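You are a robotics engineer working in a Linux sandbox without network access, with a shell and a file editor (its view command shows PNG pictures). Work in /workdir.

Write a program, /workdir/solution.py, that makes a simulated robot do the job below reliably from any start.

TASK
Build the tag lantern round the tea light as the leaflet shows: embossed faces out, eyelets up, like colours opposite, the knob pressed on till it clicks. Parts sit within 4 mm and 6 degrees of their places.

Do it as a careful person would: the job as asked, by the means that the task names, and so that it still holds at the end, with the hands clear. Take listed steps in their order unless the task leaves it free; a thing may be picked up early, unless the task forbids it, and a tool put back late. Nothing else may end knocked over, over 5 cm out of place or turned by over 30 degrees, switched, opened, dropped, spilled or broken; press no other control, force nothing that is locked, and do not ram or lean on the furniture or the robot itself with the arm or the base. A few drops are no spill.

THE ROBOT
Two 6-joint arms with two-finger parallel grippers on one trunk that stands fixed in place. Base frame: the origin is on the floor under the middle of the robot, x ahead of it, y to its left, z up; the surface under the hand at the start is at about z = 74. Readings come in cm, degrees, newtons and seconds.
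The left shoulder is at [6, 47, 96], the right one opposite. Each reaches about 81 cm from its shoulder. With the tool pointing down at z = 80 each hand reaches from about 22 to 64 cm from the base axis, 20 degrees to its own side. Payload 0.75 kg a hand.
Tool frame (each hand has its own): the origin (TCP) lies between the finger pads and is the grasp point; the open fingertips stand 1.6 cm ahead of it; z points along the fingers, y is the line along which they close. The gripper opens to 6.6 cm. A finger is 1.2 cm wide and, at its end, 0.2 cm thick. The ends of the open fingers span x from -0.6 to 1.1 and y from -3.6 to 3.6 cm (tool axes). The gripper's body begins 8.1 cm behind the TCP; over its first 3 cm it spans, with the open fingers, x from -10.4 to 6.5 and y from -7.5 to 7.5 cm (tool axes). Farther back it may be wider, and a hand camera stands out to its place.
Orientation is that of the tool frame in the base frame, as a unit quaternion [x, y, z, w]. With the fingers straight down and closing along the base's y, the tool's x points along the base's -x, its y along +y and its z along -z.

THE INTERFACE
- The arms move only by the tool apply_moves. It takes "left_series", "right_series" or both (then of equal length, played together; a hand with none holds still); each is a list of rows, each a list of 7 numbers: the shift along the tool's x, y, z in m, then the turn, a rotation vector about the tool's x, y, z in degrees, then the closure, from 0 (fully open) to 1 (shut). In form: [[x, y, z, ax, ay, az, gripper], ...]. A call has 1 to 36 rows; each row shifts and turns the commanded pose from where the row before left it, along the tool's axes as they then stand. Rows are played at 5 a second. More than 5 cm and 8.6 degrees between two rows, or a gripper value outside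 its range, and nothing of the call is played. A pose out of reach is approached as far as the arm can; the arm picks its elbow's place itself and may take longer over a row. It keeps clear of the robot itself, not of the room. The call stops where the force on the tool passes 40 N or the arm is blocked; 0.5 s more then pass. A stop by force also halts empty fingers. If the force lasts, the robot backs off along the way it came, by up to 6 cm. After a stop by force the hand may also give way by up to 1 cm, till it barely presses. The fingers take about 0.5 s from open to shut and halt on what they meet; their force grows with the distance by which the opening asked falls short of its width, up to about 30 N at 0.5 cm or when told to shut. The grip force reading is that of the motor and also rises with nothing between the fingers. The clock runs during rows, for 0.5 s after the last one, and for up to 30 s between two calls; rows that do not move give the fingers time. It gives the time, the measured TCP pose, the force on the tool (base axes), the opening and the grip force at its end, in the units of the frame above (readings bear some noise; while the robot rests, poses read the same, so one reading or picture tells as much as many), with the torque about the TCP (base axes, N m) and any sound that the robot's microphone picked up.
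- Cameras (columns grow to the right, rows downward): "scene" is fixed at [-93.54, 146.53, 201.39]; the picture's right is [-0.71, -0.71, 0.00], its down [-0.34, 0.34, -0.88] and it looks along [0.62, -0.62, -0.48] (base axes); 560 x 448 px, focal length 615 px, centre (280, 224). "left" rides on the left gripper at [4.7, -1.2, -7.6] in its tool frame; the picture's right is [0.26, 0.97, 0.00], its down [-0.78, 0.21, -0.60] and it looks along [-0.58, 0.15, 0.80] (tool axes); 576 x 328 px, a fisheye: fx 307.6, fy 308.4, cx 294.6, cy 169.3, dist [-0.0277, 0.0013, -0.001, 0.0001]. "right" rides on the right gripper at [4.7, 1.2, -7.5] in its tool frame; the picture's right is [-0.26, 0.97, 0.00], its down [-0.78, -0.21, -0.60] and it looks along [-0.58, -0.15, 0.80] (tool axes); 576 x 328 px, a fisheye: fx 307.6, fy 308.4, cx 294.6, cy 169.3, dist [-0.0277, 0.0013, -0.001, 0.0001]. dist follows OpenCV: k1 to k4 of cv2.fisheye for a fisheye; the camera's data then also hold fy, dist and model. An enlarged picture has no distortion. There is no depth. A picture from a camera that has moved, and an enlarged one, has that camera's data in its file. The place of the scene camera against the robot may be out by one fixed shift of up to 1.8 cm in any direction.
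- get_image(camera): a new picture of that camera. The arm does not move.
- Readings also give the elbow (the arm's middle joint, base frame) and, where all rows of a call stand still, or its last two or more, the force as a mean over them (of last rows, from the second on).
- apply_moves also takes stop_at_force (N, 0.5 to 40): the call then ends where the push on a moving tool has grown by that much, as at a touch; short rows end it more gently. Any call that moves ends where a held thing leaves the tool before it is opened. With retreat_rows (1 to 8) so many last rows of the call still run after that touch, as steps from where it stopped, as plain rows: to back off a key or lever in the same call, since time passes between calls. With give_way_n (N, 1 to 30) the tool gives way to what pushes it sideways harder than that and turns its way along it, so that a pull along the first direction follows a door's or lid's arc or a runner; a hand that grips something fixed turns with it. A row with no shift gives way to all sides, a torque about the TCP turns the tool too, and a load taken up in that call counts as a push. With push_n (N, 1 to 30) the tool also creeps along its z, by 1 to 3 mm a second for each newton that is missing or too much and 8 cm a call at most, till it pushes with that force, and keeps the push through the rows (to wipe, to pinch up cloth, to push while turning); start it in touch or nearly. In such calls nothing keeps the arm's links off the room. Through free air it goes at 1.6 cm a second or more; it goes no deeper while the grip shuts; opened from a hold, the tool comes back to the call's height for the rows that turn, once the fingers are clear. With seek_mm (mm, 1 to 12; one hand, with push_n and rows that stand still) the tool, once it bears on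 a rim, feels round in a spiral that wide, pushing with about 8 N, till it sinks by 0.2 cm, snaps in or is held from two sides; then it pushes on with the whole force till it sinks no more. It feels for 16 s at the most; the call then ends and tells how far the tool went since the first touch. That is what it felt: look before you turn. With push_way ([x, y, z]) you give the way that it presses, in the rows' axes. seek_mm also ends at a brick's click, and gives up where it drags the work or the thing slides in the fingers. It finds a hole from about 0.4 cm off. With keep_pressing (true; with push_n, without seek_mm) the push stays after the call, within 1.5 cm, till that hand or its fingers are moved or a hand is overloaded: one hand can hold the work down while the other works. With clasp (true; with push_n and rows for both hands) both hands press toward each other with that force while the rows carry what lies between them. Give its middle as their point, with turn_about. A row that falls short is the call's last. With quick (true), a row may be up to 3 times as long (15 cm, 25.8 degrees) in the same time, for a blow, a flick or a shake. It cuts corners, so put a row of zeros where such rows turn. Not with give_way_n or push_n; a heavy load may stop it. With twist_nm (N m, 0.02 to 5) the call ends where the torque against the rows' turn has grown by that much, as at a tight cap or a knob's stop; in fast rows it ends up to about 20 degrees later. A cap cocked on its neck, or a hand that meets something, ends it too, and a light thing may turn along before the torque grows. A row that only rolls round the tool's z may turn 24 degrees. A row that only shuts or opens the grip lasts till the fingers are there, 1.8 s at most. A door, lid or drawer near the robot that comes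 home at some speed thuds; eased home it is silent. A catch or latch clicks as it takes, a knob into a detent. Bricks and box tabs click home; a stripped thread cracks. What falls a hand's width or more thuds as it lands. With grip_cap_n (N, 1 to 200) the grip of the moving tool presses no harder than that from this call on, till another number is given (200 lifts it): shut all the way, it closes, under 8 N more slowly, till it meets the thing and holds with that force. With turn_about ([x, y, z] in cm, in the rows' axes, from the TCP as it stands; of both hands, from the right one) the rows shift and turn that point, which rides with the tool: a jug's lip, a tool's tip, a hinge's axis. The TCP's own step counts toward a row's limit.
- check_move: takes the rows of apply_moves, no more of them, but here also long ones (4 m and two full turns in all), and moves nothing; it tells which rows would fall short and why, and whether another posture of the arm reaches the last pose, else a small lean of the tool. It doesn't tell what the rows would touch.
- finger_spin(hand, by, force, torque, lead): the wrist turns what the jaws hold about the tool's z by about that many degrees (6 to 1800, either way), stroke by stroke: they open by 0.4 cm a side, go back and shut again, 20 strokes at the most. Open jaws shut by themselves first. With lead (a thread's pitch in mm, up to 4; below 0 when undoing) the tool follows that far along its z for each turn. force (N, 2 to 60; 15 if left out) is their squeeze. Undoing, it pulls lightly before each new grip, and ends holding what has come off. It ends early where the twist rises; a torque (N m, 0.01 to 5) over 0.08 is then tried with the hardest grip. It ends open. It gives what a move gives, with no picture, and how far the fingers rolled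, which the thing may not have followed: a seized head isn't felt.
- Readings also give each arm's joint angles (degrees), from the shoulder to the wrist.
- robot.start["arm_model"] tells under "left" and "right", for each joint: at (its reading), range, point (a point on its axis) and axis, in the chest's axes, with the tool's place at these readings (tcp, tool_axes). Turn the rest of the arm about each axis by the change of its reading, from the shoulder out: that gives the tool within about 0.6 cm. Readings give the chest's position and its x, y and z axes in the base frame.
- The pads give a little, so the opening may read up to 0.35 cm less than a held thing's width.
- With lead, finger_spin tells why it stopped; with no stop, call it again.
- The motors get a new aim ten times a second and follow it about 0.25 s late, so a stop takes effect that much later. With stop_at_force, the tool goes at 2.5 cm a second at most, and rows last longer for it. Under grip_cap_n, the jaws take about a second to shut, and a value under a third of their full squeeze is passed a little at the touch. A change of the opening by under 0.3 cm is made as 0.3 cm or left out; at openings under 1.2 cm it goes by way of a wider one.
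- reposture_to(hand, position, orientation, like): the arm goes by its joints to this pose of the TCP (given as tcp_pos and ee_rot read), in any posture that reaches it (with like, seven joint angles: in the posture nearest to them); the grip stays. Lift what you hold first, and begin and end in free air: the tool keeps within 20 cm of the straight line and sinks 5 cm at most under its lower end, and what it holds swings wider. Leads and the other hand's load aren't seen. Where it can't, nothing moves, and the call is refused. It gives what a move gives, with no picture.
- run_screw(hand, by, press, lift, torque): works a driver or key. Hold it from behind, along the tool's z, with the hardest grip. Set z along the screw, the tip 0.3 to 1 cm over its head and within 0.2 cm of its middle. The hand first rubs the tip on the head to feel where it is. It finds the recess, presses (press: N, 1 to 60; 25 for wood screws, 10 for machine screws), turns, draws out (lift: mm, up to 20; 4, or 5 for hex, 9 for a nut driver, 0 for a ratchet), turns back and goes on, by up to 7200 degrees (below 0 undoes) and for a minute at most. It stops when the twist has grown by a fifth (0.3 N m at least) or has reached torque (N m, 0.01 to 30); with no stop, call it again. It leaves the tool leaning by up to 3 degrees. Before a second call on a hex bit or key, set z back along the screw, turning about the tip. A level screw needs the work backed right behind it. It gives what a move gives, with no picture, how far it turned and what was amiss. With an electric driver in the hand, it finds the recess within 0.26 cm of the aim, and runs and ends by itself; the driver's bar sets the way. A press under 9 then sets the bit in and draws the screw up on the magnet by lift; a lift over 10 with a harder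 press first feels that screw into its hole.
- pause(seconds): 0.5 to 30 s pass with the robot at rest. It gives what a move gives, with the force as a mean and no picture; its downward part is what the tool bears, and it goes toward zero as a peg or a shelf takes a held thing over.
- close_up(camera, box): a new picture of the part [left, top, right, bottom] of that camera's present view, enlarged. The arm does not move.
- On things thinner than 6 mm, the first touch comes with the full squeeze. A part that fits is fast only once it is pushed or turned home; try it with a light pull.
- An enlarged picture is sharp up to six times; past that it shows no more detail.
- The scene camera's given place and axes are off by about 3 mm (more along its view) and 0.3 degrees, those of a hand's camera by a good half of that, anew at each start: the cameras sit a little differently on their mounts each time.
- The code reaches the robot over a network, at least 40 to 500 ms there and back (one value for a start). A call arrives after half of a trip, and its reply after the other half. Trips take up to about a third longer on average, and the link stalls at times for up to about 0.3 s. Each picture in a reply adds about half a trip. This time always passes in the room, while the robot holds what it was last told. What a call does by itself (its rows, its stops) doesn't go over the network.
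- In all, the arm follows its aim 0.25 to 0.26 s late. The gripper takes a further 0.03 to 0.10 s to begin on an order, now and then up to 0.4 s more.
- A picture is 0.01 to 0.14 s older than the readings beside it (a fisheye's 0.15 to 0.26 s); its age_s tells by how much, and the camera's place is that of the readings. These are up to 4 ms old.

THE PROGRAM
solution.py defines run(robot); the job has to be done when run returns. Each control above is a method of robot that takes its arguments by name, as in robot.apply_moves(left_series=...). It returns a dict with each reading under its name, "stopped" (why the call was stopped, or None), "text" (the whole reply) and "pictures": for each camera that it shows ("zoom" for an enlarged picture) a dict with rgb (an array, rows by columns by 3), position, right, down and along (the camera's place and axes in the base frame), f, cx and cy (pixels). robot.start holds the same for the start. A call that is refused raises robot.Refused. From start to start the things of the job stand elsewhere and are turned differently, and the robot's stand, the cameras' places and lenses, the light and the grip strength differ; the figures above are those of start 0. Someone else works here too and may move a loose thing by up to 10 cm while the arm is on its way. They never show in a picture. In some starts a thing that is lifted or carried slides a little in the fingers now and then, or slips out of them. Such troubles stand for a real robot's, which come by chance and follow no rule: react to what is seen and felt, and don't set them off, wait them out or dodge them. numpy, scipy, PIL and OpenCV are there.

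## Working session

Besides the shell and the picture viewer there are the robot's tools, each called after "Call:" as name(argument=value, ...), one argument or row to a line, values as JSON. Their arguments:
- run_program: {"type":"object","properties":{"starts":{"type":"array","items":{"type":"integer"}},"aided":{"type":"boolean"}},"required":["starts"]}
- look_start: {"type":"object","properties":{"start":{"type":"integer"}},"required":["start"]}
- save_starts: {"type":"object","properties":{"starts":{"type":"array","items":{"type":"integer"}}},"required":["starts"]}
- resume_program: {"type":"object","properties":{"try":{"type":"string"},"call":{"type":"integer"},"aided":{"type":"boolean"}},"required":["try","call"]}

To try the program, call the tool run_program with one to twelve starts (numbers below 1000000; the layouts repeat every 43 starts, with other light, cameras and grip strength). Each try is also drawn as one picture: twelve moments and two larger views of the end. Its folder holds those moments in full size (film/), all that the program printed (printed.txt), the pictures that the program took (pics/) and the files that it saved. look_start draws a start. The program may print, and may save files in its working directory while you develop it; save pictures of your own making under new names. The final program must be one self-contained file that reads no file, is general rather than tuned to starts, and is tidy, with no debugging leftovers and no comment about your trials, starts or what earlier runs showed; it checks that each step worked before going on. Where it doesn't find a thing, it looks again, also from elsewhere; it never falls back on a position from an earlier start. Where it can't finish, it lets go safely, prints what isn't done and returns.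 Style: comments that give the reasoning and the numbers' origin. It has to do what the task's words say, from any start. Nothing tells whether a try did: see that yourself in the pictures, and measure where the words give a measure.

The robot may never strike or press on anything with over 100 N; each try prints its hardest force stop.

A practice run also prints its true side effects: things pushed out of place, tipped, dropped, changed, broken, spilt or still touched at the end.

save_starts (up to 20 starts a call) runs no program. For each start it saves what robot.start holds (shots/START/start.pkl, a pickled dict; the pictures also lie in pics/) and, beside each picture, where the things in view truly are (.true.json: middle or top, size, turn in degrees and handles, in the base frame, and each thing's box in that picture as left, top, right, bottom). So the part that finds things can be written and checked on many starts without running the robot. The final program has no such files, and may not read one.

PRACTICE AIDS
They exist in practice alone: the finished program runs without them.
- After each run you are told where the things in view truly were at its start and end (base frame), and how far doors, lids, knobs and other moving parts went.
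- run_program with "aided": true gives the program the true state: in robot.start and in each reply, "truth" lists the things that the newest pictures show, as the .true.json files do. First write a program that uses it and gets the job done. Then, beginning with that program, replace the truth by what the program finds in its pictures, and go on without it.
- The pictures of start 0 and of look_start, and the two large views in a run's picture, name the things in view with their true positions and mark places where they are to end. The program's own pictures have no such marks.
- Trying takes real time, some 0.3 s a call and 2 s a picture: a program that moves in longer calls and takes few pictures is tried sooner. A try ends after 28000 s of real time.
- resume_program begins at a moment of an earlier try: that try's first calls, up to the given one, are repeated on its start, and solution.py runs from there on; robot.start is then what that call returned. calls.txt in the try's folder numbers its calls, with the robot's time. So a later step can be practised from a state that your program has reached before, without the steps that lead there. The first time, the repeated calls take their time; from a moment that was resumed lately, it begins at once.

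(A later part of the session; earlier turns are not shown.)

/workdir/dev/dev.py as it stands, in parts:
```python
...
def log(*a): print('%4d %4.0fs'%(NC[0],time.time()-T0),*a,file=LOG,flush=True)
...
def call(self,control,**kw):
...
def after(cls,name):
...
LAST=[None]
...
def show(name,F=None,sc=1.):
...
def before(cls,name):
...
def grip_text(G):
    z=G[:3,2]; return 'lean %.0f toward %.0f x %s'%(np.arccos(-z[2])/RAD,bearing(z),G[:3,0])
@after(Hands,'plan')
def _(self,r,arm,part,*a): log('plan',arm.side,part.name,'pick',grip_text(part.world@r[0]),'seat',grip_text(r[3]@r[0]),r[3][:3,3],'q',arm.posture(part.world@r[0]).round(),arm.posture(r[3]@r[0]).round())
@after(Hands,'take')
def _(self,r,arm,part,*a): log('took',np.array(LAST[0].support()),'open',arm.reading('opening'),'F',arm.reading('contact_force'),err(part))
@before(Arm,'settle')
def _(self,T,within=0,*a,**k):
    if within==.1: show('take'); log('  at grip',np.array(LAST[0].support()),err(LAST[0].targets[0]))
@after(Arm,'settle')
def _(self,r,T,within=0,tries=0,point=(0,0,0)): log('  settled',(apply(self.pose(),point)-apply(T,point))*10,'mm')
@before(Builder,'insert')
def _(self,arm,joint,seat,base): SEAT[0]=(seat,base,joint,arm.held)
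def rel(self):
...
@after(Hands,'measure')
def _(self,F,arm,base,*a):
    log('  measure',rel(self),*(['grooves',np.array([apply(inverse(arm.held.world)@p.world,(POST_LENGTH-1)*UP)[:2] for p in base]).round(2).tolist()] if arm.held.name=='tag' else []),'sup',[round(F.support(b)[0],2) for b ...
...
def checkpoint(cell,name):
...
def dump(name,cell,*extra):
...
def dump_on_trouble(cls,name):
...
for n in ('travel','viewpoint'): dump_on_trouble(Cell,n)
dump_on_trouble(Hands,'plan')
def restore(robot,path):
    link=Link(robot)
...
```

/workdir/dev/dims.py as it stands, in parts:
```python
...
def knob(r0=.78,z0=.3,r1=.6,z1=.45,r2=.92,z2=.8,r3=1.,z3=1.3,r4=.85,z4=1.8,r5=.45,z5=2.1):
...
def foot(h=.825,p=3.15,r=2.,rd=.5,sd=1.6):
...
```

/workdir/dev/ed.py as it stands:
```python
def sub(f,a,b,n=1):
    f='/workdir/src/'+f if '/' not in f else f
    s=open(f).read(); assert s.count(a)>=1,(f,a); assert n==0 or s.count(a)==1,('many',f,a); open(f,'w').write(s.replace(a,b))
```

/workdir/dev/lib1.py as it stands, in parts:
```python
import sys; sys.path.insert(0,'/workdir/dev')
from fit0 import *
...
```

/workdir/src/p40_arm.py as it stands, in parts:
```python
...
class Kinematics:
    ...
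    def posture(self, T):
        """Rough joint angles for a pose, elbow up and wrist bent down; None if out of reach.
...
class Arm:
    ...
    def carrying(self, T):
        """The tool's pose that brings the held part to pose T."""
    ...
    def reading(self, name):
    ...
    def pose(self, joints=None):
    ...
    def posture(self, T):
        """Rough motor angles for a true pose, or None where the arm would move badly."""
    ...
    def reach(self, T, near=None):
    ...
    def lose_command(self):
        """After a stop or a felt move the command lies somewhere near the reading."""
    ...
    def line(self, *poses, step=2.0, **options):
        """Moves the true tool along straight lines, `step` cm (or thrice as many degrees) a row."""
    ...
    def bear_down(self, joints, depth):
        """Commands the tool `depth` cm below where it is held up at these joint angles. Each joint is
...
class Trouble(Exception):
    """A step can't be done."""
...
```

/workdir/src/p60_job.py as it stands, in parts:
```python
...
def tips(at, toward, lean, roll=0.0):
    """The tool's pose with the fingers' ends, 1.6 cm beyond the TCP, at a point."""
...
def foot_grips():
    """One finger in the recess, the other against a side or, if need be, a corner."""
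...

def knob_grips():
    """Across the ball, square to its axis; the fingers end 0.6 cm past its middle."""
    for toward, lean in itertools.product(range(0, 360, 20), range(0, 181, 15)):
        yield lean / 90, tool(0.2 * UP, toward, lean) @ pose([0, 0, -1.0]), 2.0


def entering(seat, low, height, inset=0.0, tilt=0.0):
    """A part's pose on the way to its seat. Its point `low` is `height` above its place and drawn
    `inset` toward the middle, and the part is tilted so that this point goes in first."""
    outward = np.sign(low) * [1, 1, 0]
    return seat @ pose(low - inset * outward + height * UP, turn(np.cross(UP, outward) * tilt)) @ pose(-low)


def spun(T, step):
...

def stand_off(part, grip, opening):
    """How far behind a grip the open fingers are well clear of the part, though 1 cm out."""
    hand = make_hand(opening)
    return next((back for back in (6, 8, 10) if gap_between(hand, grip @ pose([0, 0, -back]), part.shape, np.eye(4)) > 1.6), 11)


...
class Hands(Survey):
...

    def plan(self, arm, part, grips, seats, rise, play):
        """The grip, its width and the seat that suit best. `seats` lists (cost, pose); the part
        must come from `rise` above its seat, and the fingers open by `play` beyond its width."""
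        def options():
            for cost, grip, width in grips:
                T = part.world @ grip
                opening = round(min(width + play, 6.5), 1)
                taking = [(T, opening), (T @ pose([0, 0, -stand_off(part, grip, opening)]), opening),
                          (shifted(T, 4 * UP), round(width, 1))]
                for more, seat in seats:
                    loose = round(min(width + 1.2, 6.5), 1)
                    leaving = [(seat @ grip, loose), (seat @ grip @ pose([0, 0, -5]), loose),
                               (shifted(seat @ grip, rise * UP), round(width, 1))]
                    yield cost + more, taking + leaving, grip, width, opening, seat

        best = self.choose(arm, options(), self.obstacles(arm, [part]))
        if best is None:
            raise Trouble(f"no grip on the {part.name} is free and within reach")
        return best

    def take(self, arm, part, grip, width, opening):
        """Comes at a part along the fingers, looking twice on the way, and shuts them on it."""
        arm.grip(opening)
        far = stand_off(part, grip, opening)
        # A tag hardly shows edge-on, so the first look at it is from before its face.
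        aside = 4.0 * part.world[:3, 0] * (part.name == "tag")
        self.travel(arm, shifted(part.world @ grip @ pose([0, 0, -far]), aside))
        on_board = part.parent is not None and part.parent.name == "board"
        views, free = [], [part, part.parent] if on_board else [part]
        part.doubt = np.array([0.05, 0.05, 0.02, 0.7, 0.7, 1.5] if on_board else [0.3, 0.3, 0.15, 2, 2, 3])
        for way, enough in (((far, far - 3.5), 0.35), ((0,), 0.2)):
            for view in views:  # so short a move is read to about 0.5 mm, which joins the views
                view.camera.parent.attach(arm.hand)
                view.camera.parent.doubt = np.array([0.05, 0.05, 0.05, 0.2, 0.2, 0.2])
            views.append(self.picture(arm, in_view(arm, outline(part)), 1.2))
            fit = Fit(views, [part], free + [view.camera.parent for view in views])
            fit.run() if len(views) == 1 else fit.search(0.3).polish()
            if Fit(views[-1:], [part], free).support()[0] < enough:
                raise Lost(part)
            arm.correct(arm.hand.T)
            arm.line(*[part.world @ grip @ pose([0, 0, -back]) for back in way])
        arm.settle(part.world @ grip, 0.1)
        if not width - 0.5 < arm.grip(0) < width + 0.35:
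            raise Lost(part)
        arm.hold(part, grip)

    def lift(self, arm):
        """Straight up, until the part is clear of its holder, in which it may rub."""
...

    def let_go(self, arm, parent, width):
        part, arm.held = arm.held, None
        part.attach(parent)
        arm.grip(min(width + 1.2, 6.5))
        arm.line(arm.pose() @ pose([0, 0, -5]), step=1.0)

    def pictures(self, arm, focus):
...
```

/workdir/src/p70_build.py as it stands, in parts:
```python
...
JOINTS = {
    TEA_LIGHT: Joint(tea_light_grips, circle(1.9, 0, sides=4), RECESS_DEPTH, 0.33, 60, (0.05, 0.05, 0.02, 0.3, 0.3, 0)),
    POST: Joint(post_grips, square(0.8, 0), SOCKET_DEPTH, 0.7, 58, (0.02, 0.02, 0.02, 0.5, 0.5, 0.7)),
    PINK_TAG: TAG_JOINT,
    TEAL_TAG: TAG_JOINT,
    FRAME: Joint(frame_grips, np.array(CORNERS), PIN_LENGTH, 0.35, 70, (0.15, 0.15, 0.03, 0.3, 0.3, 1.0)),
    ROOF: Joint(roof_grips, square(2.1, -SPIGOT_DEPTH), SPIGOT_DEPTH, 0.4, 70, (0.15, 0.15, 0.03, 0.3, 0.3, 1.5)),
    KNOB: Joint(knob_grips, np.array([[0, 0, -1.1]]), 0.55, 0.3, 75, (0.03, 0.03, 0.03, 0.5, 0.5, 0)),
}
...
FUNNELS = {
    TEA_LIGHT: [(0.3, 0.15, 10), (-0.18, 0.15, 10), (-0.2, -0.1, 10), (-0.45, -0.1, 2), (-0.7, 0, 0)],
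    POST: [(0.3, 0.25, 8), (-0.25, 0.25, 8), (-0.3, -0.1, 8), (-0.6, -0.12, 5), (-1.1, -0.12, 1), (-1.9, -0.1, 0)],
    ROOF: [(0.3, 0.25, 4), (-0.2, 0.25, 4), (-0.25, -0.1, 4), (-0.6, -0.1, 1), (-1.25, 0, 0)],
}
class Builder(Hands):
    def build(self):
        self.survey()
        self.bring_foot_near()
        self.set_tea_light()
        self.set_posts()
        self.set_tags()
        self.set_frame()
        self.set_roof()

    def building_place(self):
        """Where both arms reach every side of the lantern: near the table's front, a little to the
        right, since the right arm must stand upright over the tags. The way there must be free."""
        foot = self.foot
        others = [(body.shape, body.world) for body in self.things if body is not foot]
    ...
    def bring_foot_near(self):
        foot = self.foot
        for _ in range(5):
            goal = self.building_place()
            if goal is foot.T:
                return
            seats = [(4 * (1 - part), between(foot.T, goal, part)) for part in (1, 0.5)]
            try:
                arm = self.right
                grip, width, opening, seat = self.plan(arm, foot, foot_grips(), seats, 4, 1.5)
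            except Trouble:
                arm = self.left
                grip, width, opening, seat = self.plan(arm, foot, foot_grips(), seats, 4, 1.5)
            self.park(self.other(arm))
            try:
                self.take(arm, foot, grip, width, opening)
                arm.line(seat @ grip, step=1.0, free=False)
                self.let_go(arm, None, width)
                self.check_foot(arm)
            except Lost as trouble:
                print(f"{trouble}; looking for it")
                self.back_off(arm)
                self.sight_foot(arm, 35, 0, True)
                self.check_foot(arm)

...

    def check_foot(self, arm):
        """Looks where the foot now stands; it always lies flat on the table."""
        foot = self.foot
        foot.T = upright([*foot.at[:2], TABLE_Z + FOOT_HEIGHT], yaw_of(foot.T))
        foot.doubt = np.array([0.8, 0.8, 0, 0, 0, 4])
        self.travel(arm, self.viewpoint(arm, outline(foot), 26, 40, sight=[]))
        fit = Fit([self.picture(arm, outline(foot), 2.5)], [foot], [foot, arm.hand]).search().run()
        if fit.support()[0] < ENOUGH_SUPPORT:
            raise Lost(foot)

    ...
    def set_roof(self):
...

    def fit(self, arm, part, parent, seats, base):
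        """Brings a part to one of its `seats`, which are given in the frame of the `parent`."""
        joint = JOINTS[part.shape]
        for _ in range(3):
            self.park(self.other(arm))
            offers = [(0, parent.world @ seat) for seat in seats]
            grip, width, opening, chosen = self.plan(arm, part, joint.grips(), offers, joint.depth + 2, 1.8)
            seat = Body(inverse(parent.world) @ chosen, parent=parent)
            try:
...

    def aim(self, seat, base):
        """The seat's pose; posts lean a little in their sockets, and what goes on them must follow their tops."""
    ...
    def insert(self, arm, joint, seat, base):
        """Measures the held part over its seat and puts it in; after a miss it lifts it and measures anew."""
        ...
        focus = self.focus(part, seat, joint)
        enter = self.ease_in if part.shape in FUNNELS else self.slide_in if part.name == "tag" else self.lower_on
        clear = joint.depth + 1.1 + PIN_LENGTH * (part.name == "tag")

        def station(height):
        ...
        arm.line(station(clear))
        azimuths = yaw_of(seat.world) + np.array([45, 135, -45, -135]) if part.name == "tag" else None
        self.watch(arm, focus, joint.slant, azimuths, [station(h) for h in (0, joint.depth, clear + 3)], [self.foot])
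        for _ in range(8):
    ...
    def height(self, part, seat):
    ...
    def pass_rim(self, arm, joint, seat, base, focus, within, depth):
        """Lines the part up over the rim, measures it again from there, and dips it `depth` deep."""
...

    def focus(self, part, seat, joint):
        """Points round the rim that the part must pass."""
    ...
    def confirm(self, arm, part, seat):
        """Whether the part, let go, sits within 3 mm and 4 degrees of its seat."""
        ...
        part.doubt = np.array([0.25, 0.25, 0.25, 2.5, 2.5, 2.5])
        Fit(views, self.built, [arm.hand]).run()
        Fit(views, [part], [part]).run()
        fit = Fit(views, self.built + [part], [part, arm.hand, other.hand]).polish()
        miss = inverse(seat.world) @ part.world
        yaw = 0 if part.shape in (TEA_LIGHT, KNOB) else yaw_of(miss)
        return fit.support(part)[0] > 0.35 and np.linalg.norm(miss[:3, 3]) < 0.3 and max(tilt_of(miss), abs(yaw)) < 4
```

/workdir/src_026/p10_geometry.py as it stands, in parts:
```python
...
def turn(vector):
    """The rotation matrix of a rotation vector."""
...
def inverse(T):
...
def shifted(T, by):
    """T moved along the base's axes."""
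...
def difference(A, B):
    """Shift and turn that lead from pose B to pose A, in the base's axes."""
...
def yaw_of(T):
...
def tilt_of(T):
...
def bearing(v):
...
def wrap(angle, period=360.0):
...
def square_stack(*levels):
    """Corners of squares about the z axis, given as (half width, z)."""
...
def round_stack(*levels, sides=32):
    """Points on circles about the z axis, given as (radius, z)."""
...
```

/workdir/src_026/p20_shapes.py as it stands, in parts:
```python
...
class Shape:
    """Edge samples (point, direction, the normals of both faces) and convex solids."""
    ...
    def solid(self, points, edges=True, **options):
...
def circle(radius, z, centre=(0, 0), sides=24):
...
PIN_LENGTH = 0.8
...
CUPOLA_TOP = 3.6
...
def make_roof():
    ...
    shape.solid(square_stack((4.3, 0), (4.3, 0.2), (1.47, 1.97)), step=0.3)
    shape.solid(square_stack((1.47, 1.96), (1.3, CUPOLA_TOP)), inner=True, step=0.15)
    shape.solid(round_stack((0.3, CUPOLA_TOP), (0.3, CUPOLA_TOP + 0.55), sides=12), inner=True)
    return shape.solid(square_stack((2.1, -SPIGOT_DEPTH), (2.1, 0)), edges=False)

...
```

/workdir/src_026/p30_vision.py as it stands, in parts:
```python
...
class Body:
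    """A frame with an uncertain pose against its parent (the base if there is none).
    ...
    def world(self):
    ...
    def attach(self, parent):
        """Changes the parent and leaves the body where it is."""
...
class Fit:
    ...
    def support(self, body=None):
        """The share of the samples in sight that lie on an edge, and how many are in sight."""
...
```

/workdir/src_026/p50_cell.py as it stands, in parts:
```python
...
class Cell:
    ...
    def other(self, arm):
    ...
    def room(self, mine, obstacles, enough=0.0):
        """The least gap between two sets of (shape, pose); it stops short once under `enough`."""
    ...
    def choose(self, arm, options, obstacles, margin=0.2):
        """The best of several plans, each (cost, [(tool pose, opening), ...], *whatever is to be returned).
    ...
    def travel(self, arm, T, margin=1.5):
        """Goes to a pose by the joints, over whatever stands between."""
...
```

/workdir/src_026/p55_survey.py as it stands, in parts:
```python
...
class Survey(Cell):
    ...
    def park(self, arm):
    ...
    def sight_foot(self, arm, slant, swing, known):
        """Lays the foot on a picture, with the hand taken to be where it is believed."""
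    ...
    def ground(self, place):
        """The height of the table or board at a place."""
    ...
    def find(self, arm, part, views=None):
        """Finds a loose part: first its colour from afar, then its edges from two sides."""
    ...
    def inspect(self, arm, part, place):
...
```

```bash
cd /workdir && cat > /tmp/e.py <<'E'
import sys; sys.path.insert(0,'/workdir/dev')
from ed import sub
def cut(f,a,b,new):
    f='/workdir/src/'+f; s=open(f).read(); i=s.index(a); j=s.index(b,i) if b else len(s); open(f,'w').write(s[:i]+new+s[j:])
cut('p60_job.py','def knob_grips','def entering','''def knob_grips(leans=(0, 10, 20, 30)):
    """Across the ball, square to its axis; the fingers end 0.5 cm past its middle."""
    for toward, lean in itertools.product(range(0, 360, 30), leans):
        yield abs(wrap(lean, 180)) / 30, tips(0.2 * UP, toward, lean) @ pose([0, 0, 0.5]), 2.0


def resting(shape, R, spot):
    """The pose of a shape that is turned by R and lies on the ground with its middle over a spot."""
    middle, corners = R @ (shape.low + shape.high) / 2, shape.corners @ R.T
    return pose(spot - np.r_[middle[:2], corners[:, 2].min()], R)


''')
cut('p60_job.py','    def plan(self','    def take(self','''    def plan(self, arm, part, grips, seats, rise):
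        """The grip, its width and the seat that suit best, or None. `seats` gives (cost, pose)
        pairs for a grip, and the part must come from `rise` above its seat."""
        obstacles = self.obstacles(arm, [part])

        def options():
            for cost, grip, width in [(0, inverse(arm.pads.T @ part.T), arm.reading("opening"))] if arm.held else grips:
                T, opening, shut = part.world @ grip, open_for(width), round(width, 1)
                taking = [] if arm.held else [(T, opening), (shifted(T, 4 * UP), shut),
                                              (T @ pose([0, 0, -stand_off(part, grip, opening)]), opening)]
                if taking and (T[2, 2] > -0.3 or not self.choose(arm, [(0, taking, True)], obstacles)):
                    continue
                for more, seat in seats(grip):
                    T, loose = seat @ grip, round(min(width + 1.2, 6.5), 1)
                    if T[2, 2] < -0.3:
                        leaving = [(T, loose), (T @ pose([0, 0, -5]), loose), (shifted(T, rise * UP), shut)]
                        yield cost + more, taking + leaving, grip, width, seat

        return self.choose(arm, options(), obstacles)

''')
sub('p60_job.py','def stand_off(','''def open_for(width):
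    """Fingers that come at a part leave it 0.9 cm on either side."""
    return round(min(width + 1.8, 6.5), 1)


def stand_off(''')
sub('p60_job.py','''    def take(self, arm, part, grip, width, opening):''','''    def take(self, arm, part, grip, width):''')
sub('p60_job.py','''        arm.grip(opening)
        far = stand_off(part, grip, opening)''','''        arm.grip(open_for(width))
        far = stand_off(part, grip, open_for(width))''')
sub('p60_job.py','''    def let_go(self, arm, parent, width):''','''    def let_go(self, arm, parent=None):''')
sub('p60_job.py','''        arm.grip(min(width + 1.2, 6.5))
        arm.line(arm.pose() @ pose([0, 0, -5]), step=1.0)
''','''        arm.grip(min(arm.reading("opening") + 1.3, 6.5))
        arm.line(arm.pose() @ pose([0, 0, -5]), step=1.0)

    def back_off(self, arm):
        """Out of whatever the hand was doing: upward with what it holds, else back along the open fingers."""
        if not arm.held:
            arm.grip(min(arm.reading("opening") + 1.5, 6.5))
        arm.line(shifted(arm.pose(), 3 * UP) if arm.held else arm.pose() @ pose([0, 0, -4]), step=1.0, free=False)

    def spare_spots(self, arm, part):
        """Flat and free places to lay a part down, near it and at the arm's easiest reach."""
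        radius = np.linalg.norm(part.shape.high - part.shape.low) / 2
        disc = Shape().solid(round_stack((radius + 1, 0.3), (radius + 1, 3), sides=12), edges=False)
        obstacles, spots = self.obstacles(arm, [part]), []
        for x, y in itertools.product(np.arange(self.table_front + radius + 4, 60, 4), range(-50, 46, 4)):
            heights = {self.ground(point) for point in circle(radius + 1, 0, (x, y), 8)}
            spot = np.array([x, y, max(heights)])
            if len(heights) == 1 and self.room([(disc, pose(spot))], obstacles, 0.1) > 0.1:
                spots.append(spot)
        return sorted(spots, key=lambda spot: np.linalg.norm(spot - part.at) / 3
                      + abs(np.linalg.norm((spot - arm.shoulder)[:2]) - 42))[:6]

    def turn_over(self, arm, part):
        """Lays a part down so that it is easier to take: upright if it will stand so, else
        lying with its lower end away from the shoulder, since the hand leans best that way."""
        grips, tilts = TURNING[part.shape]
        if part.shape is KNOB:  # it is round, so any grip whose closing line is level will do
            part.T = pose(part.at, turn([0, 0, bearing(part.T[:3, 2])]) @ turn([0, tilt_of(part.T), 0]))
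        spots = self.spare_spots(arm, part)

        def seats(grip):
            level = turn([0, 0, 90 - bearing(grip[:3, 1])])
            for spot, yaw, (tilt, cost), way in itertools.product(spots, range(0, 360, 30), tilts.items(), (1, -1)):
                R = turn([0, 0, yaw]) @ turn([0, way * tilt, 0]) @ level
                astray = abs(wrap(bearing(-R[:, 2]) - bearing(spot - arm.shoulder))) * (tilt > 45)
                yield cost + astray / 20, resting(part.shape, R, spot)

        plan = self.plan(arm, part, grips(), seats, 3)
        if plan is None:
            raise Trouble(f"no grip on the {part.name} is free and within reach")
        grip, width, seat = plan
        if not arm.held:
            self.take(arm, part, grip, width)
            self.lift(arm)
        self.travel(arm, arm.carrying(shifted(seat, 3 * UP)))
        arm.line(arm.carrying(shifted(seat, -0.25 * UP)), step=0.5, free=False)
        self.let_go(arm)
        self.things.remove(part)
        if self.inspect(arm, part, part.at[:2]):
            self.things.append(part)
''')
sub('p60_job.py','def entering(','''# For laying a part down anew: its grips, and the tilts at which it may be let go, with their costs.
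TURNING = {KNOB: (lambda: ((0, *rest) for _, *rest in knob_grips(range(-170, 181, 10))), {0: 0, 10: 0.5, 90: 5, 100: 5.5})}


def entering(''')
cut('p70_build.py','''            try:
                arm = self.right''','''    def check_foot''','''            for arm in (self.right, self.left):
                plan = self.plan(arm, foot, foot_grips(), lambda _: seats, 4)
                if plan:
                    break
            else:
                return
            grip, width, seat = plan
            self.park(self.other(arm))
            try:
                self.take(arm, foot, grip, width)
                arm.line(seat @ grip, step=1.0, free=False)
                self.let_go(arm)
                self.check_foot(arm)
            except Trouble as trouble:
                print(f"foot: {trouble}; looking again")
                arm.held = None
                foot.attach(None)
                self.back_off(arm)
                self.sight_foot(arm, 35, 0, True)
                self.check_foot(arm)

''')
cut('p70_build.py','    def fit(self','    def aim(self','''    def set_knob(self):
        self.fit(self.right, self.knob, self.roof, spun(pose((CUPOLA_TOP + 1.1) * UP), 30), [self.roof])

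    def fit(self, arm, part, parent, seats, base):
        """Brings a part to one of its `seats`, which are given in the frame of the `parent`."""
        for _ in range(10):
            try:
                if self.place(arm, part, parent, seats, base):
                    return
            except Trouble as trouble:
                print(f"{part.name}: {trouble}; trying again")
                self.recover(arm, part, trouble)
        raise Trouble(f"the {part.name} could not be put in its place")

    def place(self, arm, part, parent, seats, base):
        """One go at it, from wherever the part is; tells whether it then sits in its seat."""
        joint = JOINTS[part.shape]
        if part not in self.things:
            self.find(arm, part)
        self.park(self.other(arm))
        offers = [(0, parent.world @ seat) for seat in seats]
        plan = self.plan(arm, part, joint.grips(), lambda _: offers, joint.depth + 2)
        if plan is None:
            self.turn_over(arm, part)
            return False
        grip, width, chosen = plan
        seat = Body(inverse(parent.world) @ chosen, parent=parent)
        if not arm.held:
            self.take(arm, part, grip, width)
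            self.lift(arm)
        self.insert(arm, joint, seat, [body for body in base if np.linalg.norm((body.at - seat.at)[:2]) < 5])
        # The fingers centre what they hold, so what it seems to be off their middle is the camera's error.
        arm.mount = pose([0, -0.5 * arm.pads.T[1, 3], 0]) @ arm.mount
        self.let_go(arm, parent)
        if not self.confirm(arm, part, seat):
            return False
        part.T, part.doubt, self.seats[part] = seat.T, np.array(joint.play, float), seat.T
        self.built.append(part)
        return True

    def recover(self, arm, part, trouble):
        lost = trouble.part if isinstance(trouble, Lost) else None
        if isinstance(trouble, Slipped):
            arm.held, lost = None, part
            arm.lose_command()
            self.link.call("pause", seconds=3)  # it may still roll
        self.back_off(arm)
        if lost is part and not arm.held:
            part.attach(None)
            self.things.remove(part)
        if lost is self.foot:
            self.find_lantern(self.other(arm))

    def find_lantern(self, arm):
        self.sight_foot(arm, 35, 0, True)
        self.check_foot(arm)

''')
sub('p70_build.py','''        self.set_roof()

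''','''        self.set_roof()
        self.set_knob()
        for arm in (self.right, self.left):
            self.park(arm)

''')
sub('p70_build.py','''        enter = self.ease_in if part.shape in FUNNELS else self.slide_in if part.name == "tag" else self.lower_on
''','''        enter = {"tag": self.slide_in, "frame": self.lower_on, "knob": self.press_on}.get(part.name, self.ease_in)
''')
sub('p70_build.py','''        azimuths = yaw_of(seat.world) + np.array([45, 135, -45, -135]) if part.name == "tag" else None
''','''        # The watching hand must see what the other can't: a tag's face and edge, and along the line that closes on the knob.
        azimuths = {"tag": yaw_of(seat.world) + np.array([45, 135, -45, -135]),
                    "knob": bearing(station(0)[:3, 1]) + np.array([0, 180])}.get(part.name)
''')
sub('p70_build.py','''    def focus(self''','''    def press_on(self, arm, joint, seat, base, focus):
        """Bears down on the knob a little harder step by step, until it clicks."""
        self.pass_rim(arm, joint, seat, base, focus, (0.04, 0.04), 0.2)
        joints, idle = arm.joints(), arm.reading("contact_force")[2]
        for depth in np.arange(0.4, 9, 0.3):
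            reply = arm.bear_down(joints, depth)
            clicked = "click" in reply["text"]
            if clicked or reply["stopped"] or abs(arm.reading("contact_force")[2] - idle) > 33:
                break
        arm.bear_down(arm.joints(), 0.1)
        return clicked

    def focus(self''')
sub('p70_build.py','''        Fit(views, self.built, [arm.hand]).run()''','''        Fit(views, self.landmarks, [arm.hand]).run()''')
sub('p70_build.py','''Fit(views, self.built + [part], [part''','''Fit(views, self.landmarks + [part], [part''')
sub('p70_build.py','''        yaw = 0 if part.shape''','''        miss[2, 3] = max(miss[2, 3], 0)  # it can't have sunk into its seat
        yaw = 0 if part.shape''')
D='/workdir/dev/dev.py'
sub(D,"np.arccos(-z[2])","np.arccos(np.clip(-z[2],-1,1))")
sub(D,"def _(self,r,arm,part,*a): log('plan',arm.side,part.name,'pick',grip_text(part.world@r[0]),'seat',grip_text(r[3]@r[0]),r[3][:3,3],'q',arm.posture(part.world@r[0]).round(),arm.posture(r[3]@r[0]).round())",
"""def _(self,r,arm,part,*a):
    if r is None: log('plan NONE',part.name); dump(f'fail_{NC[0]}_plan',self); return
    log('plan',arm.side,part.name,'pick',grip_text(part.world@r[0]),'seat',grip_text(r[2]@r[0]),r[2][:3,3],'tilt',round(tilt_of(r[2])),'q',*[q.round() for q in (arm.posture(part.world@r[0]),arm.posture(r[2]@r[0])) if q is not None])
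@before(Builder,'recover')
def _(self,arm,part,trouble):
    log('!! RECOVER',part.name,repr(trouble),[f'{f.name}:{f.lineno}' for f in traceback.extract_tb(trouble.__traceback__) if f.name!='w'])
    if isinstance(trouble,Lost): log('   support',np.array(LAST[0].support())); show('lost')
@after(Arm,'bear_down')
def _(self,r,j,d): log('  bear %.1f'%d,difference(self.pose(),self.pose(j)),'F',self.reading('contact_force'),self.reading('ft_torque'),r['stopped'] or '',[l for l in r['text'].split('\\n') if 'heard' in l])""")
sub(D,"dump_on_trouble(Hands,'plan')\n","")
sub(D,"def _(self,F,arm,base,*a):","def _(self,F,arm,base,*a,**k):")
E
python /tmp/e.py && cd dev && python -c "import dev" && rm -f log.txt moves.txt && cd .. && cat > solution.py <<'E'
import sys; sys.path.insert(0,'/workdir/dev')
from dev import *
def run(robot):
    try:
        c=restore(robot,'/workdir/runs/026_start10/cp_12.pkl')
        c.seats={b:b.T for b in c.built}
        c.set_knob()
        for arm in (c.right,c.left): c.park(arm)
    except Exception: log(traceback.format_exc())
E
```

```text
(no output)
```

Call:
resume_program(
  try="026_start10",
  call=681,
  aided=true,
)

```text
start 10: the program ran to its end; ended at 1368 s after 196 calls; force stops 2, the hardest at 40 N; side effects: lantern knob is still touched; picture: runs/027_start10/film.png
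truly, at the start (base frame, cm): lantern foot middle [38.7, -4.3, 75.1], turned 88.0 degrees; battery tea light middle [45.5, 23.1, 76.6], turned 59.0 degrees; grooved post middle [56.0, 34.8, 81.5], turned -86.0 degrees; grooved post middle [56.4, 28.8, 81.5], turned -86.0 degrees; grooved post middle [56.8, 22.8, 81.5], turned -86.0 degrees; grooved post middle [57.2, 16.9, 81.5], turned -86.0 degrees; pink pierced tag middle [49.0, -23.0, 80.2], turned -90.0 degrees; teal pierced tag middle [49.0, -34.0, 80.2], turned -90.0 degrees; pink pierced tag middle [55.0, -34.0, 80.2], turned -90.0 degrees; teal pierced tag middle [55.0, -23.0, 80.2], turned -90.0 degrees; lantern top frame middle [42.4, 37.7, 75.6], turned -155.0 degrees; copper roof middle [33.8, -32.2, 77.5], turned -159.0 degrees; roof knob middle [42.0, -48.1, 75.0], turned -8.0 degrees; lantern tag board middle [45.0, -28.5, 75.5], turned -90.0 degrees; lantern post board middle [48.1, 25.3, 75.1], turned -86.0 degrees; lantern leaflet middle [76.7, -5.0, 87.3], turned -92.0 degrees
truly, at the end (base frame, cm): lantern foot middle [36.3, -5.5, 75.1], turned 100.0 degrees; grooved post middle [32.6, -3.0, 81.3], turned -170.0 degrees; grooved post middle [38.9, -1.9, 81.3], turned -80.0 degrees; grooved post middle [33.8, -9.2, 81.3], turned -170.0 degrees; grooved post middle [40.0, -8.1, 81.3], turned -170.0 degrees; teal pierced tag middle [36.9, -8.6, 81.6], turned 10.0 degrees; pink pierced tag middle [33.2, -6.1, 81.6], turned -80.0 degrees; teal pierced tag middle [35.8, -2.4, 81.6], turned -170.0 degrees; lantern top frame middle [36.3, -5.6, 87.7], turned 10.0 degrees; copper roof middle [36.3, -5.7, 90.0], turned -169.0 degrees; roof knob middle [38.4, -8.2, 96.7], turned -17.0 degrees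; lantern tag board middle [44.6, -28.5, 75.5], turned -90.0 degrees; lantern post board middle [47.6, 25.4, 75.1], turned -86.0 degrees; lantern leaflet middle [76.7, -5.0, 87.3], turned -92.0 degrees
knob: the knob isn't where it should be; trying again
knob: the knob isn't where it should be; trying again
knob: the knob isn't where it should be; trying again
knob: the knob isn't where it should be; trying again
knob: the knob isn't where it should be; trying again
knob: the knob isn't where it should be; trying again
knob: the knob isn't where it should be; trying again
knob: the knob isn't where it should be; trying again
knob: the foot isn't where it should be; trying again
```

```bash
cd /workdir && head -50 runs/027_start10/log.txt | cut -c1-230; ls runs/027_start10 | grep jpg | tr '\n' ' '
```

```text
 693  449s   examine knob [ 40.5 -47.5] share 0.87
 695  452s inspect True [  0.87 137.  ] knob at [ 40.66 -47.9   75.47] yaw -8 tilt 89.6 | err [-1.34  0.2   0.47] yaw -0 true tilt 90
 696  453s plan NONE knob
 696  454s plan right knob pick lean 50 toward -98 x [ 0.09  0.64 -0.76] seat lean 40 toward 30 x [0.66 0.38 0.64] [ 46.72 -46.    75.1 ] tilt 0 q [ 23.  41. 107. -47.  67. 153.] [-10.  27. 132. 110.  24.  33.]
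 702  457s   at grip [ 0.92 67.  ] knob at [ 40.78 -47.99  75.4 ] yaw -35 tilt 90.4 | err [-1.22  0.11  0.4 ] yaw -27 true tilt 90
 703  457s   settled [ 0.24  0.78 -0.33] mm
 704  458s took [ 0.19 67.  ] open 1.86 F [2.2, 1.8, 0.3] knob at [ 40.81 -47.96  75.34] yaw -26 tilt 90.3 | err [-1.39  0.24  0.34] yaw -18 true tilt 90
 705  458s   touchy line miss [-0.15 -0.01 -0.41 -0.04  0.46  0.1 ] F [4.1, 1.9, -4.4] 
 709  463s   touchy line miss [ 0.09  0.18  0.53  0.45 -0.75  0.1 ] F [-8.2, -0.2, 14.2] 
 715  468s   examine knob [ 46.83 -45.81] share 0.70
 717  471s inspect True [ 0.84 98.  ] knob at [ 46.74 -45.36  75.71] yaw 0 tilt 0.2 | err [-1.46  0.14  0.61] yaw -45 true tilt 0
 718  472s plan right knob pick lean 0 toward 111 x [-1.   -0.01  0.  ] seat lean 0 toward 170 x [-0.36 -0.93  0.  ] [35.26 -5.64 92.88] tilt 0 q [  3.  30. 106.  -2.  41.   4.] [ 56.  32.  65.  -2.  80. -12.]
 724  475s   at grip [ 0.89 67.  ] knob at [ 46.94 -45.38  75.65] yaw 1 tilt 0.4 | err [-1.26  0.12  0.55] yaw -44 true tilt 0
 729  476s   settled [-0.72  1.   -0.59] mm
 730  476s took [ 0.38 67.  ] open 1.86 F [-0.3, 1.0, 0.2] knob at [ 46.9  -45.4   75.62] yaw 1 tilt 0.2 | err [-1.3  -0.1   0.42] yaw -44 true tilt 0
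 731  477s   touchy line miss [-0.18  0.01 -0.35 -0.1   0.59  0.  ] F [-0.1, 0.0, -3.7] 
 737  483s   side 0.69 foot at [35.29 -5.62 75.1 ] yaw 99 tilt 0.0 | err [-1.01 -0.12  0.  ] yaw -1 true tilt 0
 739  485s   measure rel [-0.18 -0.26  0.85] [-0.5  0.3 -1.4] sup [0.0, 0.0, 0.0, 0.12, 0.0, 0.99, 0.76, 0.83] pads [-0.06  0.14 -0.08] [-0.3 -0.4  0.1] tops []
 741  486s   touchy line miss [ 0.11 -0.1  -0.   -0.33 -0.44  0.  ] F [-3.0, -4.2, -0.3] 
 743  487s   side 0.69 foot at [35.28 -5.6  75.1 ] yaw 99 tilt 0.0 | err [-1.02 -0.1   0.  ] yaw -1 true tilt 0
 745  489s   measure rel [-0.02 -0.16  0.32] [-0.5  0.2 -0.1] sup [0.0, 0.0, 0.0, 0.14, 0.0, 0.99, 0.75, 0.86] pads [-0.06  0.13 -0.07] [-0.4 -0.3  0.3] tops []
 769  502s   lined up [[-0.5, -1.4]] rel [-0.03 -0.14  0.31] [-0.4 -0.3 -0.1]
 770  503s   dipped rel [ 0.01 -0.27  0.26] [-0.7 -0.4  0. ] F [-3.4, -4.3, 3.0]
 771  504s   bear 0.4 [ 0.04  0.02  0.02 -0.03 -0.16 -0.  ] F [-0.5, 0.2, 3.0] [0.06, 0.05, -0.03]  []
 772  505s   bear 0.7 [ 0.01 -0.1   0.02 -0.45 -0.16 -0.  ] F [-2.2, -2.2, 3.3] [0.09, 0.06, -0.06]  []
 773  505s   bear 1.0 [ 0.1   0.02  0.   -0.   -0.42 -0.01] F [2.9, 5.8, 10.9] [-0.07, 0.21, -0.03]  []
 774  506s   bear 1.3 [ 0.06 -0.01 -0.01 -0.07 -0.32 -0.01] F [2.0, 5.7, 12.0] [-0.04, 0.25, -0.03]  []
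 775  507s   bear 1.6 [ 0.    0.01 -0.04  0.02 -0.26 -0.01] F [0.6, 1.8, 12.5] [0.0, 0.07, -0.1]  []
 776  508s   bear 1.9 [-0.01 -0.   -0.04 -0.14 -0.23 -0.01] F [-1.1, -0.5, 12.2] [0.01, 0.19, -0.05]  []
 777  508s   bear 2.2 [-0.01 -0.01 -0.05 -0.14 -0.23 -0.01] F [-1.7, -1.5, 13.2] [0.02, 0.06, -0.06]  []
 778  509s   bear 2.5 [ 0.   -0.02 -0.06 -0.29 -0.19  0.08] F [-1.0, 0.2, 16.8] [0.07, 0.16, -0.03]  []
 779  510s   bear 2.8 [ 0.02 -0.02 -0.08 -0.29 -0.19  0.08] F [1.2, 2.7, 18.1] [-0.08, 0.18, -0.08]  []
 780  511s   bear 3.1 [ 0.05 -0.04 -0.23 -0.46 -0.17 -0.18] F [0.3, 2.2, 19.0] [0.02, 0.25, 0.1]  []
 781  512s   bear 3.4 [ 0.01 -0.09 -0.62 -0.8   0.15 -0.03] F [-0.6, -0.8, 17.4] [0.01, 0.12, -0.02]  []
 782  513s   bear 3.7 [-0.07 -0.29 -1.64 -1.7   0.65 -0.14] F [2.7, 4.7, 15.7] [-0.03, 0.19, -0.04]  []
 783  514s   bear 4.0 [-0.1  -0.38 -1.64 -1.99  0.88 -0.13] F [-0.4, -1.1, 15.6] [0.08, 0.15, -0.05]  []
 784  515s   bear 4.3 [-0.09 -0.38 -1.64 -1.99  0.88 -0.13] F [-0.6, -0.9, 17.2] [0.04, 0.15, -0.05]  []
 785  515s   bear 4.6 [-0.1  -0.41 -1.66 -2.21  1.   -0.13] F [-3.2, -3.1, 19.1] [0.08, 0.14, -0.06]  []
 786  516s   bear 4.9 [-0.05 -0.31 -1.66 -1.92  0.78 -0.13] F [1.7, 4.1, 22.7] [-0.01, 0.23, -0.04]  []
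 787  517s   bear 5.2 [-0.1  -0.37 -1.66 -2.15  0.91 -0.13] F [-1.2, -1.0, 23.5] [0.06, 0.21, -0.06]  []
 788  518s   bear 5.5 [-0.06 -0.32 -1.67 -2.08  0.81 -0.13] F [1.8, 2.2, 26.8] [0.06, 0.26, -0.05]  []
 789  519s   bear 5.8 [-0.08 -0.34 -1.68 -2.05  0.97 -0.13] F [-0.8, 0.0, 28.1] [0.13, 0.21, -0.09]  []
 790  519s   bear 6.1 [-0.05 -0.32 -1.7  -1.92  0.78 -0.14] F [5.5, 7.5, 33.0] [-0.02, 0.35, -0.02]  []
 791  521s   bear 6.4 [-0.08 -0.37 -1.71 -2.05  0.97 -0.13] F [2.1, 3.2, 33.8] [0.03, 0.34, -0.07]  []
 792  522s   bear 6.7 [-0.07 -0.38 -1.69 -1.95  1.04 -0.13] F [3.2, 3.8, 34.2] [0.07, 0.4, -0.06]  []
 793  523s   bear 7.0 [-0.07 -0.4  -1.69 -2.11  1.07 -0.13] F [0.7, 0.9, 35.4] [0.11, 0.3, -0.06]  []
 794  524s   bear 7.3 [-0.09 -0.34 -1.63 -1.98  0.88  0.03] F [-2.0, -2.0, 2.8] [0.06, 0.02, -0.01] stopped in row 2 (right hand): the force on the tool passed its limit at 40 N (the readings are from after the stop); the commande
 795  525s   bear 0.1 [0.   0.   0.01 0.   0.   0.  ] F [-2.8, -3.1, 0.3] [-0.02, 0.01, 0.01]  []
 796  526s   touchy line miss [-0.05 -0.07 -0.57 -0.56  0.46 -0.04] F [-2.0, -1.4, -3.9] 
 798  527s   side 0.69 foot at [35.37 -5.47 75.1 ] yaw 100 tilt 0.0 | err [-0.93  0.03  0.  ] yaw -0 true tilt 0
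v0690_001_over.jpg v0693_002_ex_knob.jpg v0695_003_in_knob.jpg v0702_004_take.jpg v0715_005_ex_knob.jpg v0717_006_in_knob.jpg v0724_007_take.jpg v0739_008_m_knob.jpg v0745_009_m_knob.jpg v0800_010_lost.jpg v0809_011_lost.jpg v0818_012_lost.jpg v0827_013_lost.jpg v0836_014_lost.jpg v0845_015_lost.jpg v0854_016_lost.jpg v0863_017_lost.jpg v0870_018_lost.jpg v0874_019_ex_foot.jpg v0875_020_ex_foot.jpg 
```

View /workdir/runs/027_start10/v0745_009_m_knob.jpg

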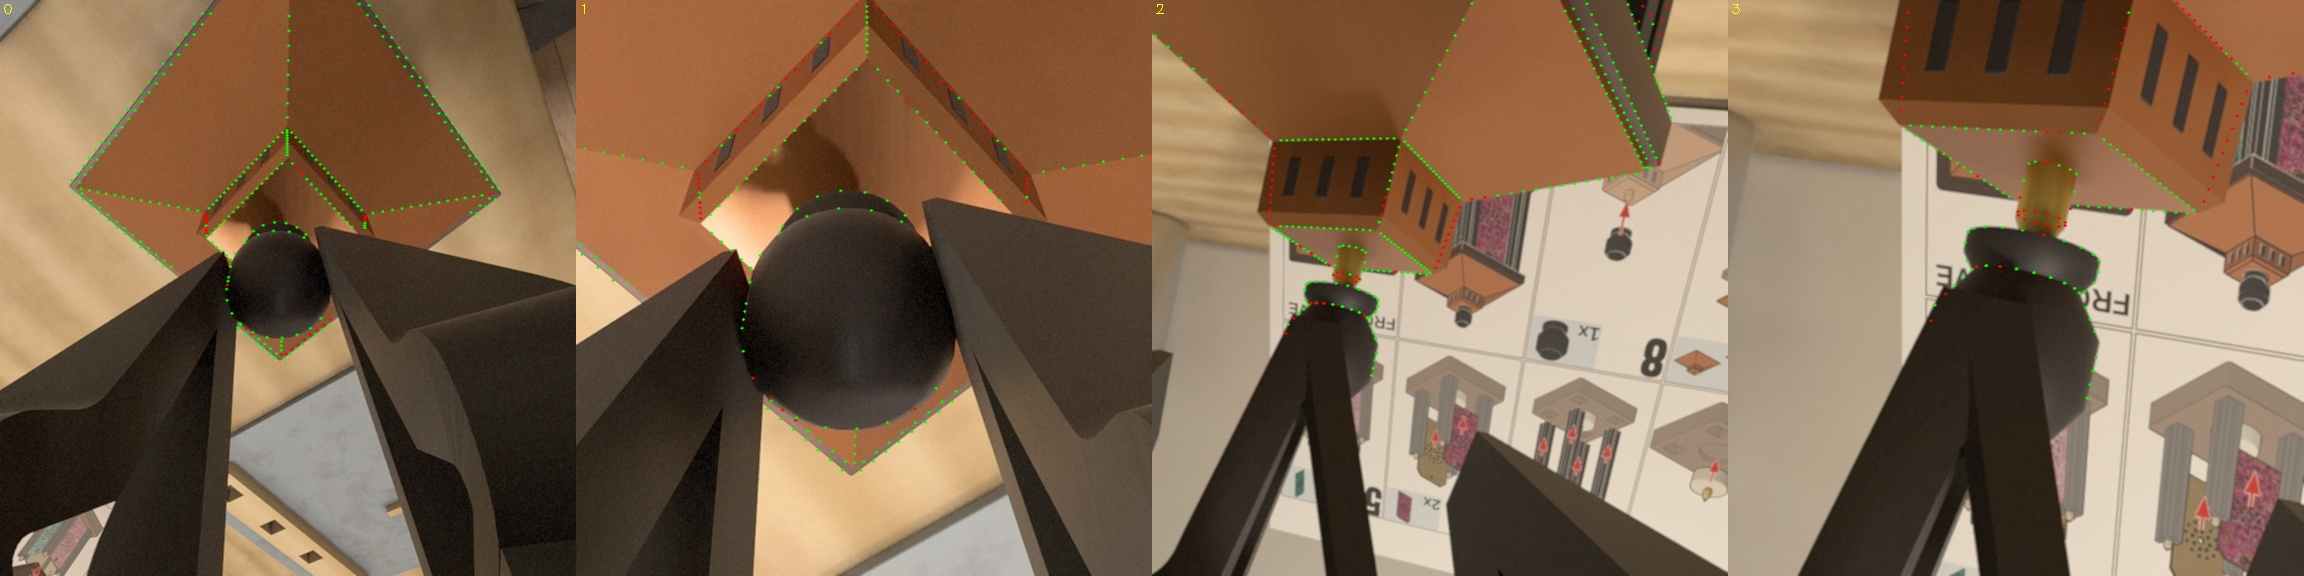

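```bash
cd /workdir && awk '$1>=740 && $1<=771' runs/027_start10/moves.txt | cut -c1-150 | sed 's/apply_moves right//' | head -30
```

```text
740  2 {} t 1142.3 [36.19, -4.71, 95.2] q [55.8, 32.2, 0.0, 63.7, -3.5, 81.0, -12.8] F [1.5, 2.0, 1.7] op 1.86  []
741  2 {} t 1143.3 [36.15, -4.68, 94.91] q [55.8, 32.5, 0.0, 63.7, -3.4, 80.9, -13.0] F [-3.0, -4.2, -0.3] op 1.86  []
746  2 {} t 1145.6 [36.23, -4.58, 94.87] q [55.8, 32.3, 0.0, 64.2, -3.4, 80.1, -13.0] F [4.6, 6.5, 6.8] op 1.86  []
747  2 {} t 1146.6 [36.22, -4.61, 94.87] q [55.8, 32.2, 0.0, 64.3, -3.4, 80.0, -13.0] F [4.5, 7.6, 6.7] op 1.86  []
748  2 {} t 1147.5 [36.22, -4.62, 94.87] q [55.8, 32.2, 0.0, 64.4, -3.4, 80.0, -13.0] F [4.4, 6.5, 5.0] op 1.86  []
749  2 {} t 1148.6 [36.21, -4.65, 94.88] q [55.7, 32.1, 0.0, 64.6, -3.1, 79.8, -13.3] F [3.5, 5.2, 5.3] op 1.86  []
750  2 {} t 1149.6 [36.19, -4.67, 94.88] q [55.7, 32.1, 0.0, 64.6, -3.1, 79.9, -12.6] F [3.7, 5.2, 3.1] op 1.86  []
751  2 {} t 1150.6 [36.18, -4.66, 94.88] q [55.7, 32.1, 0.0, 64.6, -3.1, 79.9, -13.0] F [4.8, 6.7, 3.8] op 1.86  []
752  2 {} t 1151.6 [36.0, -4.78, 94.89] q [55.7, 32.0, 0.0, 64.6, -2.9, 80.4, -13.3] F [-3.4, -3.5, -1.5] op 1.86  []
753  2 {} t 1152.6 [36.01, -4.75, 94.91] q [55.7, 32.0, 0.0, 64.6, -2.9, 80.3, -13.3] F [-2.8, -3.3, -1.6] op 1.86  []
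754  2 {} t 1153.5 [36.08, -4.66, 95.07] q [55.7, 32.0, 0.0, 64.3, -2.9, 80.4, -13.3] F [-4.9, -6.7, -3.3] op 1.86  []
755  2 {} t 1154.5 [36.14, -4.55, 95.08] q [55.7, 32.0, 0.0, 64.2, -2.9, 80.2, -13.3] F [1.3, 3.0, 1.2] op 1.86  []
756  2 {} t 1155.5 [36.09, -4.62, 95.06] q [55.7, 32.0, 0.0, 64.3, -2.9, 80.3, -13.2] F [-0.3, -1.7, 0.9] op 1.86  []
757  2 {} t 1156.5 [36.24, -4.81, 95.06] q [55.7, 32.0, 0.0, 64.3, -3.5, 80.4, -13.2] F [-3.1, -3.0, -0.4] op 1.86  []
758  2 {} t 1157.5 [36.15, -4.69, 95.0] q [55.7, 32.1, 0.0, 64.3, -3.2, 80.3, -13.2] F [3.6, 3.7, 1.8] op 1.86  []
759  2 {} t 1158.4 [36.05, -4.67, 94.9] q [55.7, 32.1, 0.0, 64.5, -3.0, 80.2, -13.2] F [1.8, 5.0, 2.8] op 1.86  []
760  2 {} t 1159.4 [36.26, -4.75, 94.9] q [55.7, 32.1, 0.0, 64.6, -3.6, 80.1, -13.2] F [3.3, 4.4, 2.2] op 1.86  []
761  2 {} t 1160.4 [36.13, -4.76, 94.84] q [55.7, 32.1, 0.0, 64.6, -3.2, 80.1, -13.2] F [3.3, 4.1, 3.8] op 1.86  []
762  2 {} t 1161.4 [36.06, -4.74, 94.86] q [55.7, 32.0, 0.0, 64.6, -2.9, 80.3, -13.2] F [-2.2, -4.9, -1.4] op 1.86  []
763  2 {} t 1162.4 [36.04, -4.69, 94.88] q [55.7, 32.1, 0.0, 64.6, -2.9, 80.3, -13.2] F [-1.9, -3.2, -1.9] op 1.86  []
764  2 {} t 1163.4 [36.15, -4.7, 94.94] q [55.7, 32.0, 0.0, 64.6, -3.2, 80.0, -13.2] F [1.5, 1.4, 0.9] op 1.86  []
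765  2 {} t 1164.4 [36.07, -4.66, 94.99] q [55.7, 32.0, 0.0, 64.4, -2.9, 80.3, -13.2] F [-3.7, -4.7, -1.5] op 1.86  []
766  2 {} t 1165.4 [36.19, -4.63, 94.98] q [55.7, 32.0, 0.0, 64.4, -3.2, 80.0, -13.2] F [3.8, 4.9, 2.4] op 1.86  []
767  2 {} t 1166.4 [36.05, -4.67, 94.91] q [55.7, 32.0, 0.0, 64.6, -3.0, 80.2, -13.2] F [2.3, 2.2, 1.3] op 1.86  []
768  2 {} t 1167.4 [36.21, -4.85, 94.93] q [55.7, 32.0, 0.0, 64.6, -3.6, 80.3, -13.2] F [-2.0, -3.6, -1.5] op 1.86  []
769  2 {} t 1168.4 [36.13, -4.7, 94.91] q [55.7, 32.0, 0.0, 64.6, -3.1, 80.1, -13.2] F [-0.4, 0.0, -0.1] op 1.86  []
770  5 {} t 1170.0 [36.26, -4.7, 94.87] q [55.7, 32.1, 0.0, 64.6, -3.4, 79.9, -13.2] F [-3.4, -4.3, 3.0] op 1.86  []
771  2 {} t 1170.9 [36.3, -4.68, 94.89] q [55.7, 32.1, 0.0, 64.6, -3.5, 79.9, -13.2] F [-0.5, 0.2, 3.0] op 1.86  []
```

```bash
cd /workdir && cat > /tmp/e.py <<'E'
import sys; sys.path.insert(0,'/workdir/dev')
from ed import sub
sub('p20_shapes.py','''square_stack((1.47, 1.96), (1.3, CUPOLA_TOP))''','''square_stack((1.49, 1.96), (1.49, CUPOLA_TOP - 0.2), (1.3, CUPOLA_TOP))''')
sub('p20_shapes.py','''    shape.solid(round_stack((0.3, CUPOLA_TOP), (0.3, CUPOLA_TOP + 0.55), sides=12), inner=True)
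''','''    shape.solid(round_stack((0.3, 0), (0.3, 0.6), (0.17, PIN_LENGTH), sides=12) + CUPOLA_TOP * UP, inner=True)
''')
sub('p70_build.py','np.array([[0, 0, -1.1]]), 0.55, 0.3','np.array([[0, 0, -1.1]]), PIN_LENGTH, 0.3')
sub('p70_build.py','''        self.pass_rim(arm, joint, seat, base, focus, (0.04, 0.04), 0.2)
''','''        if not self.pass_rim(arm, joint, seat, base, focus, (0.04, 0.04), 0.25):
            return False
''')
sub('p70_build.py','''            if clicked or reply["stopped"] or abs(''','''            if clicked or reply["stopped"] or self.height(arm.held, seat) < -0.25 or abs(''')
E
python /tmp/e.py && sed -i 's/^        c.set_knob()/        c.roof.shape=ROOF; c.set_knob()/' solution.py && cat >> dev/dev.py <<'E'
@after(Hands,'lift')
def _(self,r,arm): checkpoint(self,'lift%d'%NC[0])
E
```

```text
(no output)
```

Call:
resume_program(
  try="026_start10",
  call=681,
  aided=true,
)

```text
start 10: the program ran to its end; ended at 1279 s after 207 calls; force stops 0; side effects: lantern knob is still touched; picture: runs/028_start10/film.png
truly, at the start (base frame, cm): lantern foot middle [38.7, -4.3, 75.1], turned 88.0 degrees; battery tea light middle [45.5, 23.1, 76.6], turned 59.0 degrees; grooved post middle [56.0, 34.8, 81.5], turned -86.0 degrees; grooved post middle [56.4, 28.8, 81.5], turned -86.0 degrees; grooved post middle [56.8, 22.8, 81.5], turned -86.0 degrees; grooved post middle [57.2, 16.9, 81.5], turned -86.0 degrees; pink pierced tag middle [49.0, -23.0, 80.2], turned -90.0 degrees; teal pierced tag middle [49.0, -34.0, 80.2], turned -90.0 degrees; pink pierced tag middle [55.0, -34.0, 80.2], turned -90.0 degrees; teal pierced tag middle [55.0, -23.0, 80.2], turned -90.0 degrees; lantern top frame middle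 [42.4, 37.7, 75.6], turned -155.0 degrees; copper roof middle [33.8, -32.2, 77.5], turned -159.0 degrees; roof knob middle [42.0, -48.1, 75.0], turned -8.0 degrees; lantern tag board middle [45.0, -28.5, 75.5], turned -90.0 degrees; lantern post board middle [48.1, 25.3, 75.1], turned -86.0 degrees; lantern leaflet middle [76.7, -5.0, 87.3], turned -92.0 degrees
truly, at the end (base frame, cm): lantern foot middle [36.3, -5.5, 75.1], turned 100.0 degrees; grooved post middle [32.6, -3.0, 81.3], turned -170.0 degrees; grooved post middle [38.9, -1.9, 81.3], turned -80.0 degrees; grooved post middle [33.7, -9.2, 81.3], turned -170.0 degrees; grooved post middle [40.0, -8.1, 81.3], turned -170.0 degrees; pink pierced tag middle [39.4, -4.9, 81.6], turned 101.0 degrees; teal pierced tag middle [36.9, -8.6, 81.6], turned 10.0 degrees; pink pierced tag middle [33.2, -6.0, 81.6], turned -80.0 degrees; teal pierced tag middle [35.8, -2.4, 81.6], turned -170.0 degrees; lantern top frame middle [36.3, -5.6, 87.7], turned 10.0 degrees; copper roof middle [39.4, -8.6, 93.8], turned -173.0 degrees; roof knob middle [39.3, -8.5, 96.8], turned 12.0 degrees; lantern tag board middle [44.6, -28.5, 75.5], turned -90.0 degrees; lantern post board middle [47.6, 25.4, 75.1], turned -86.0 degrees; lantern leaflet middle [76.7, -5.0, 87.3], turned -92.0 degrees
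knob: the foot isn't where it should be; trying again
```

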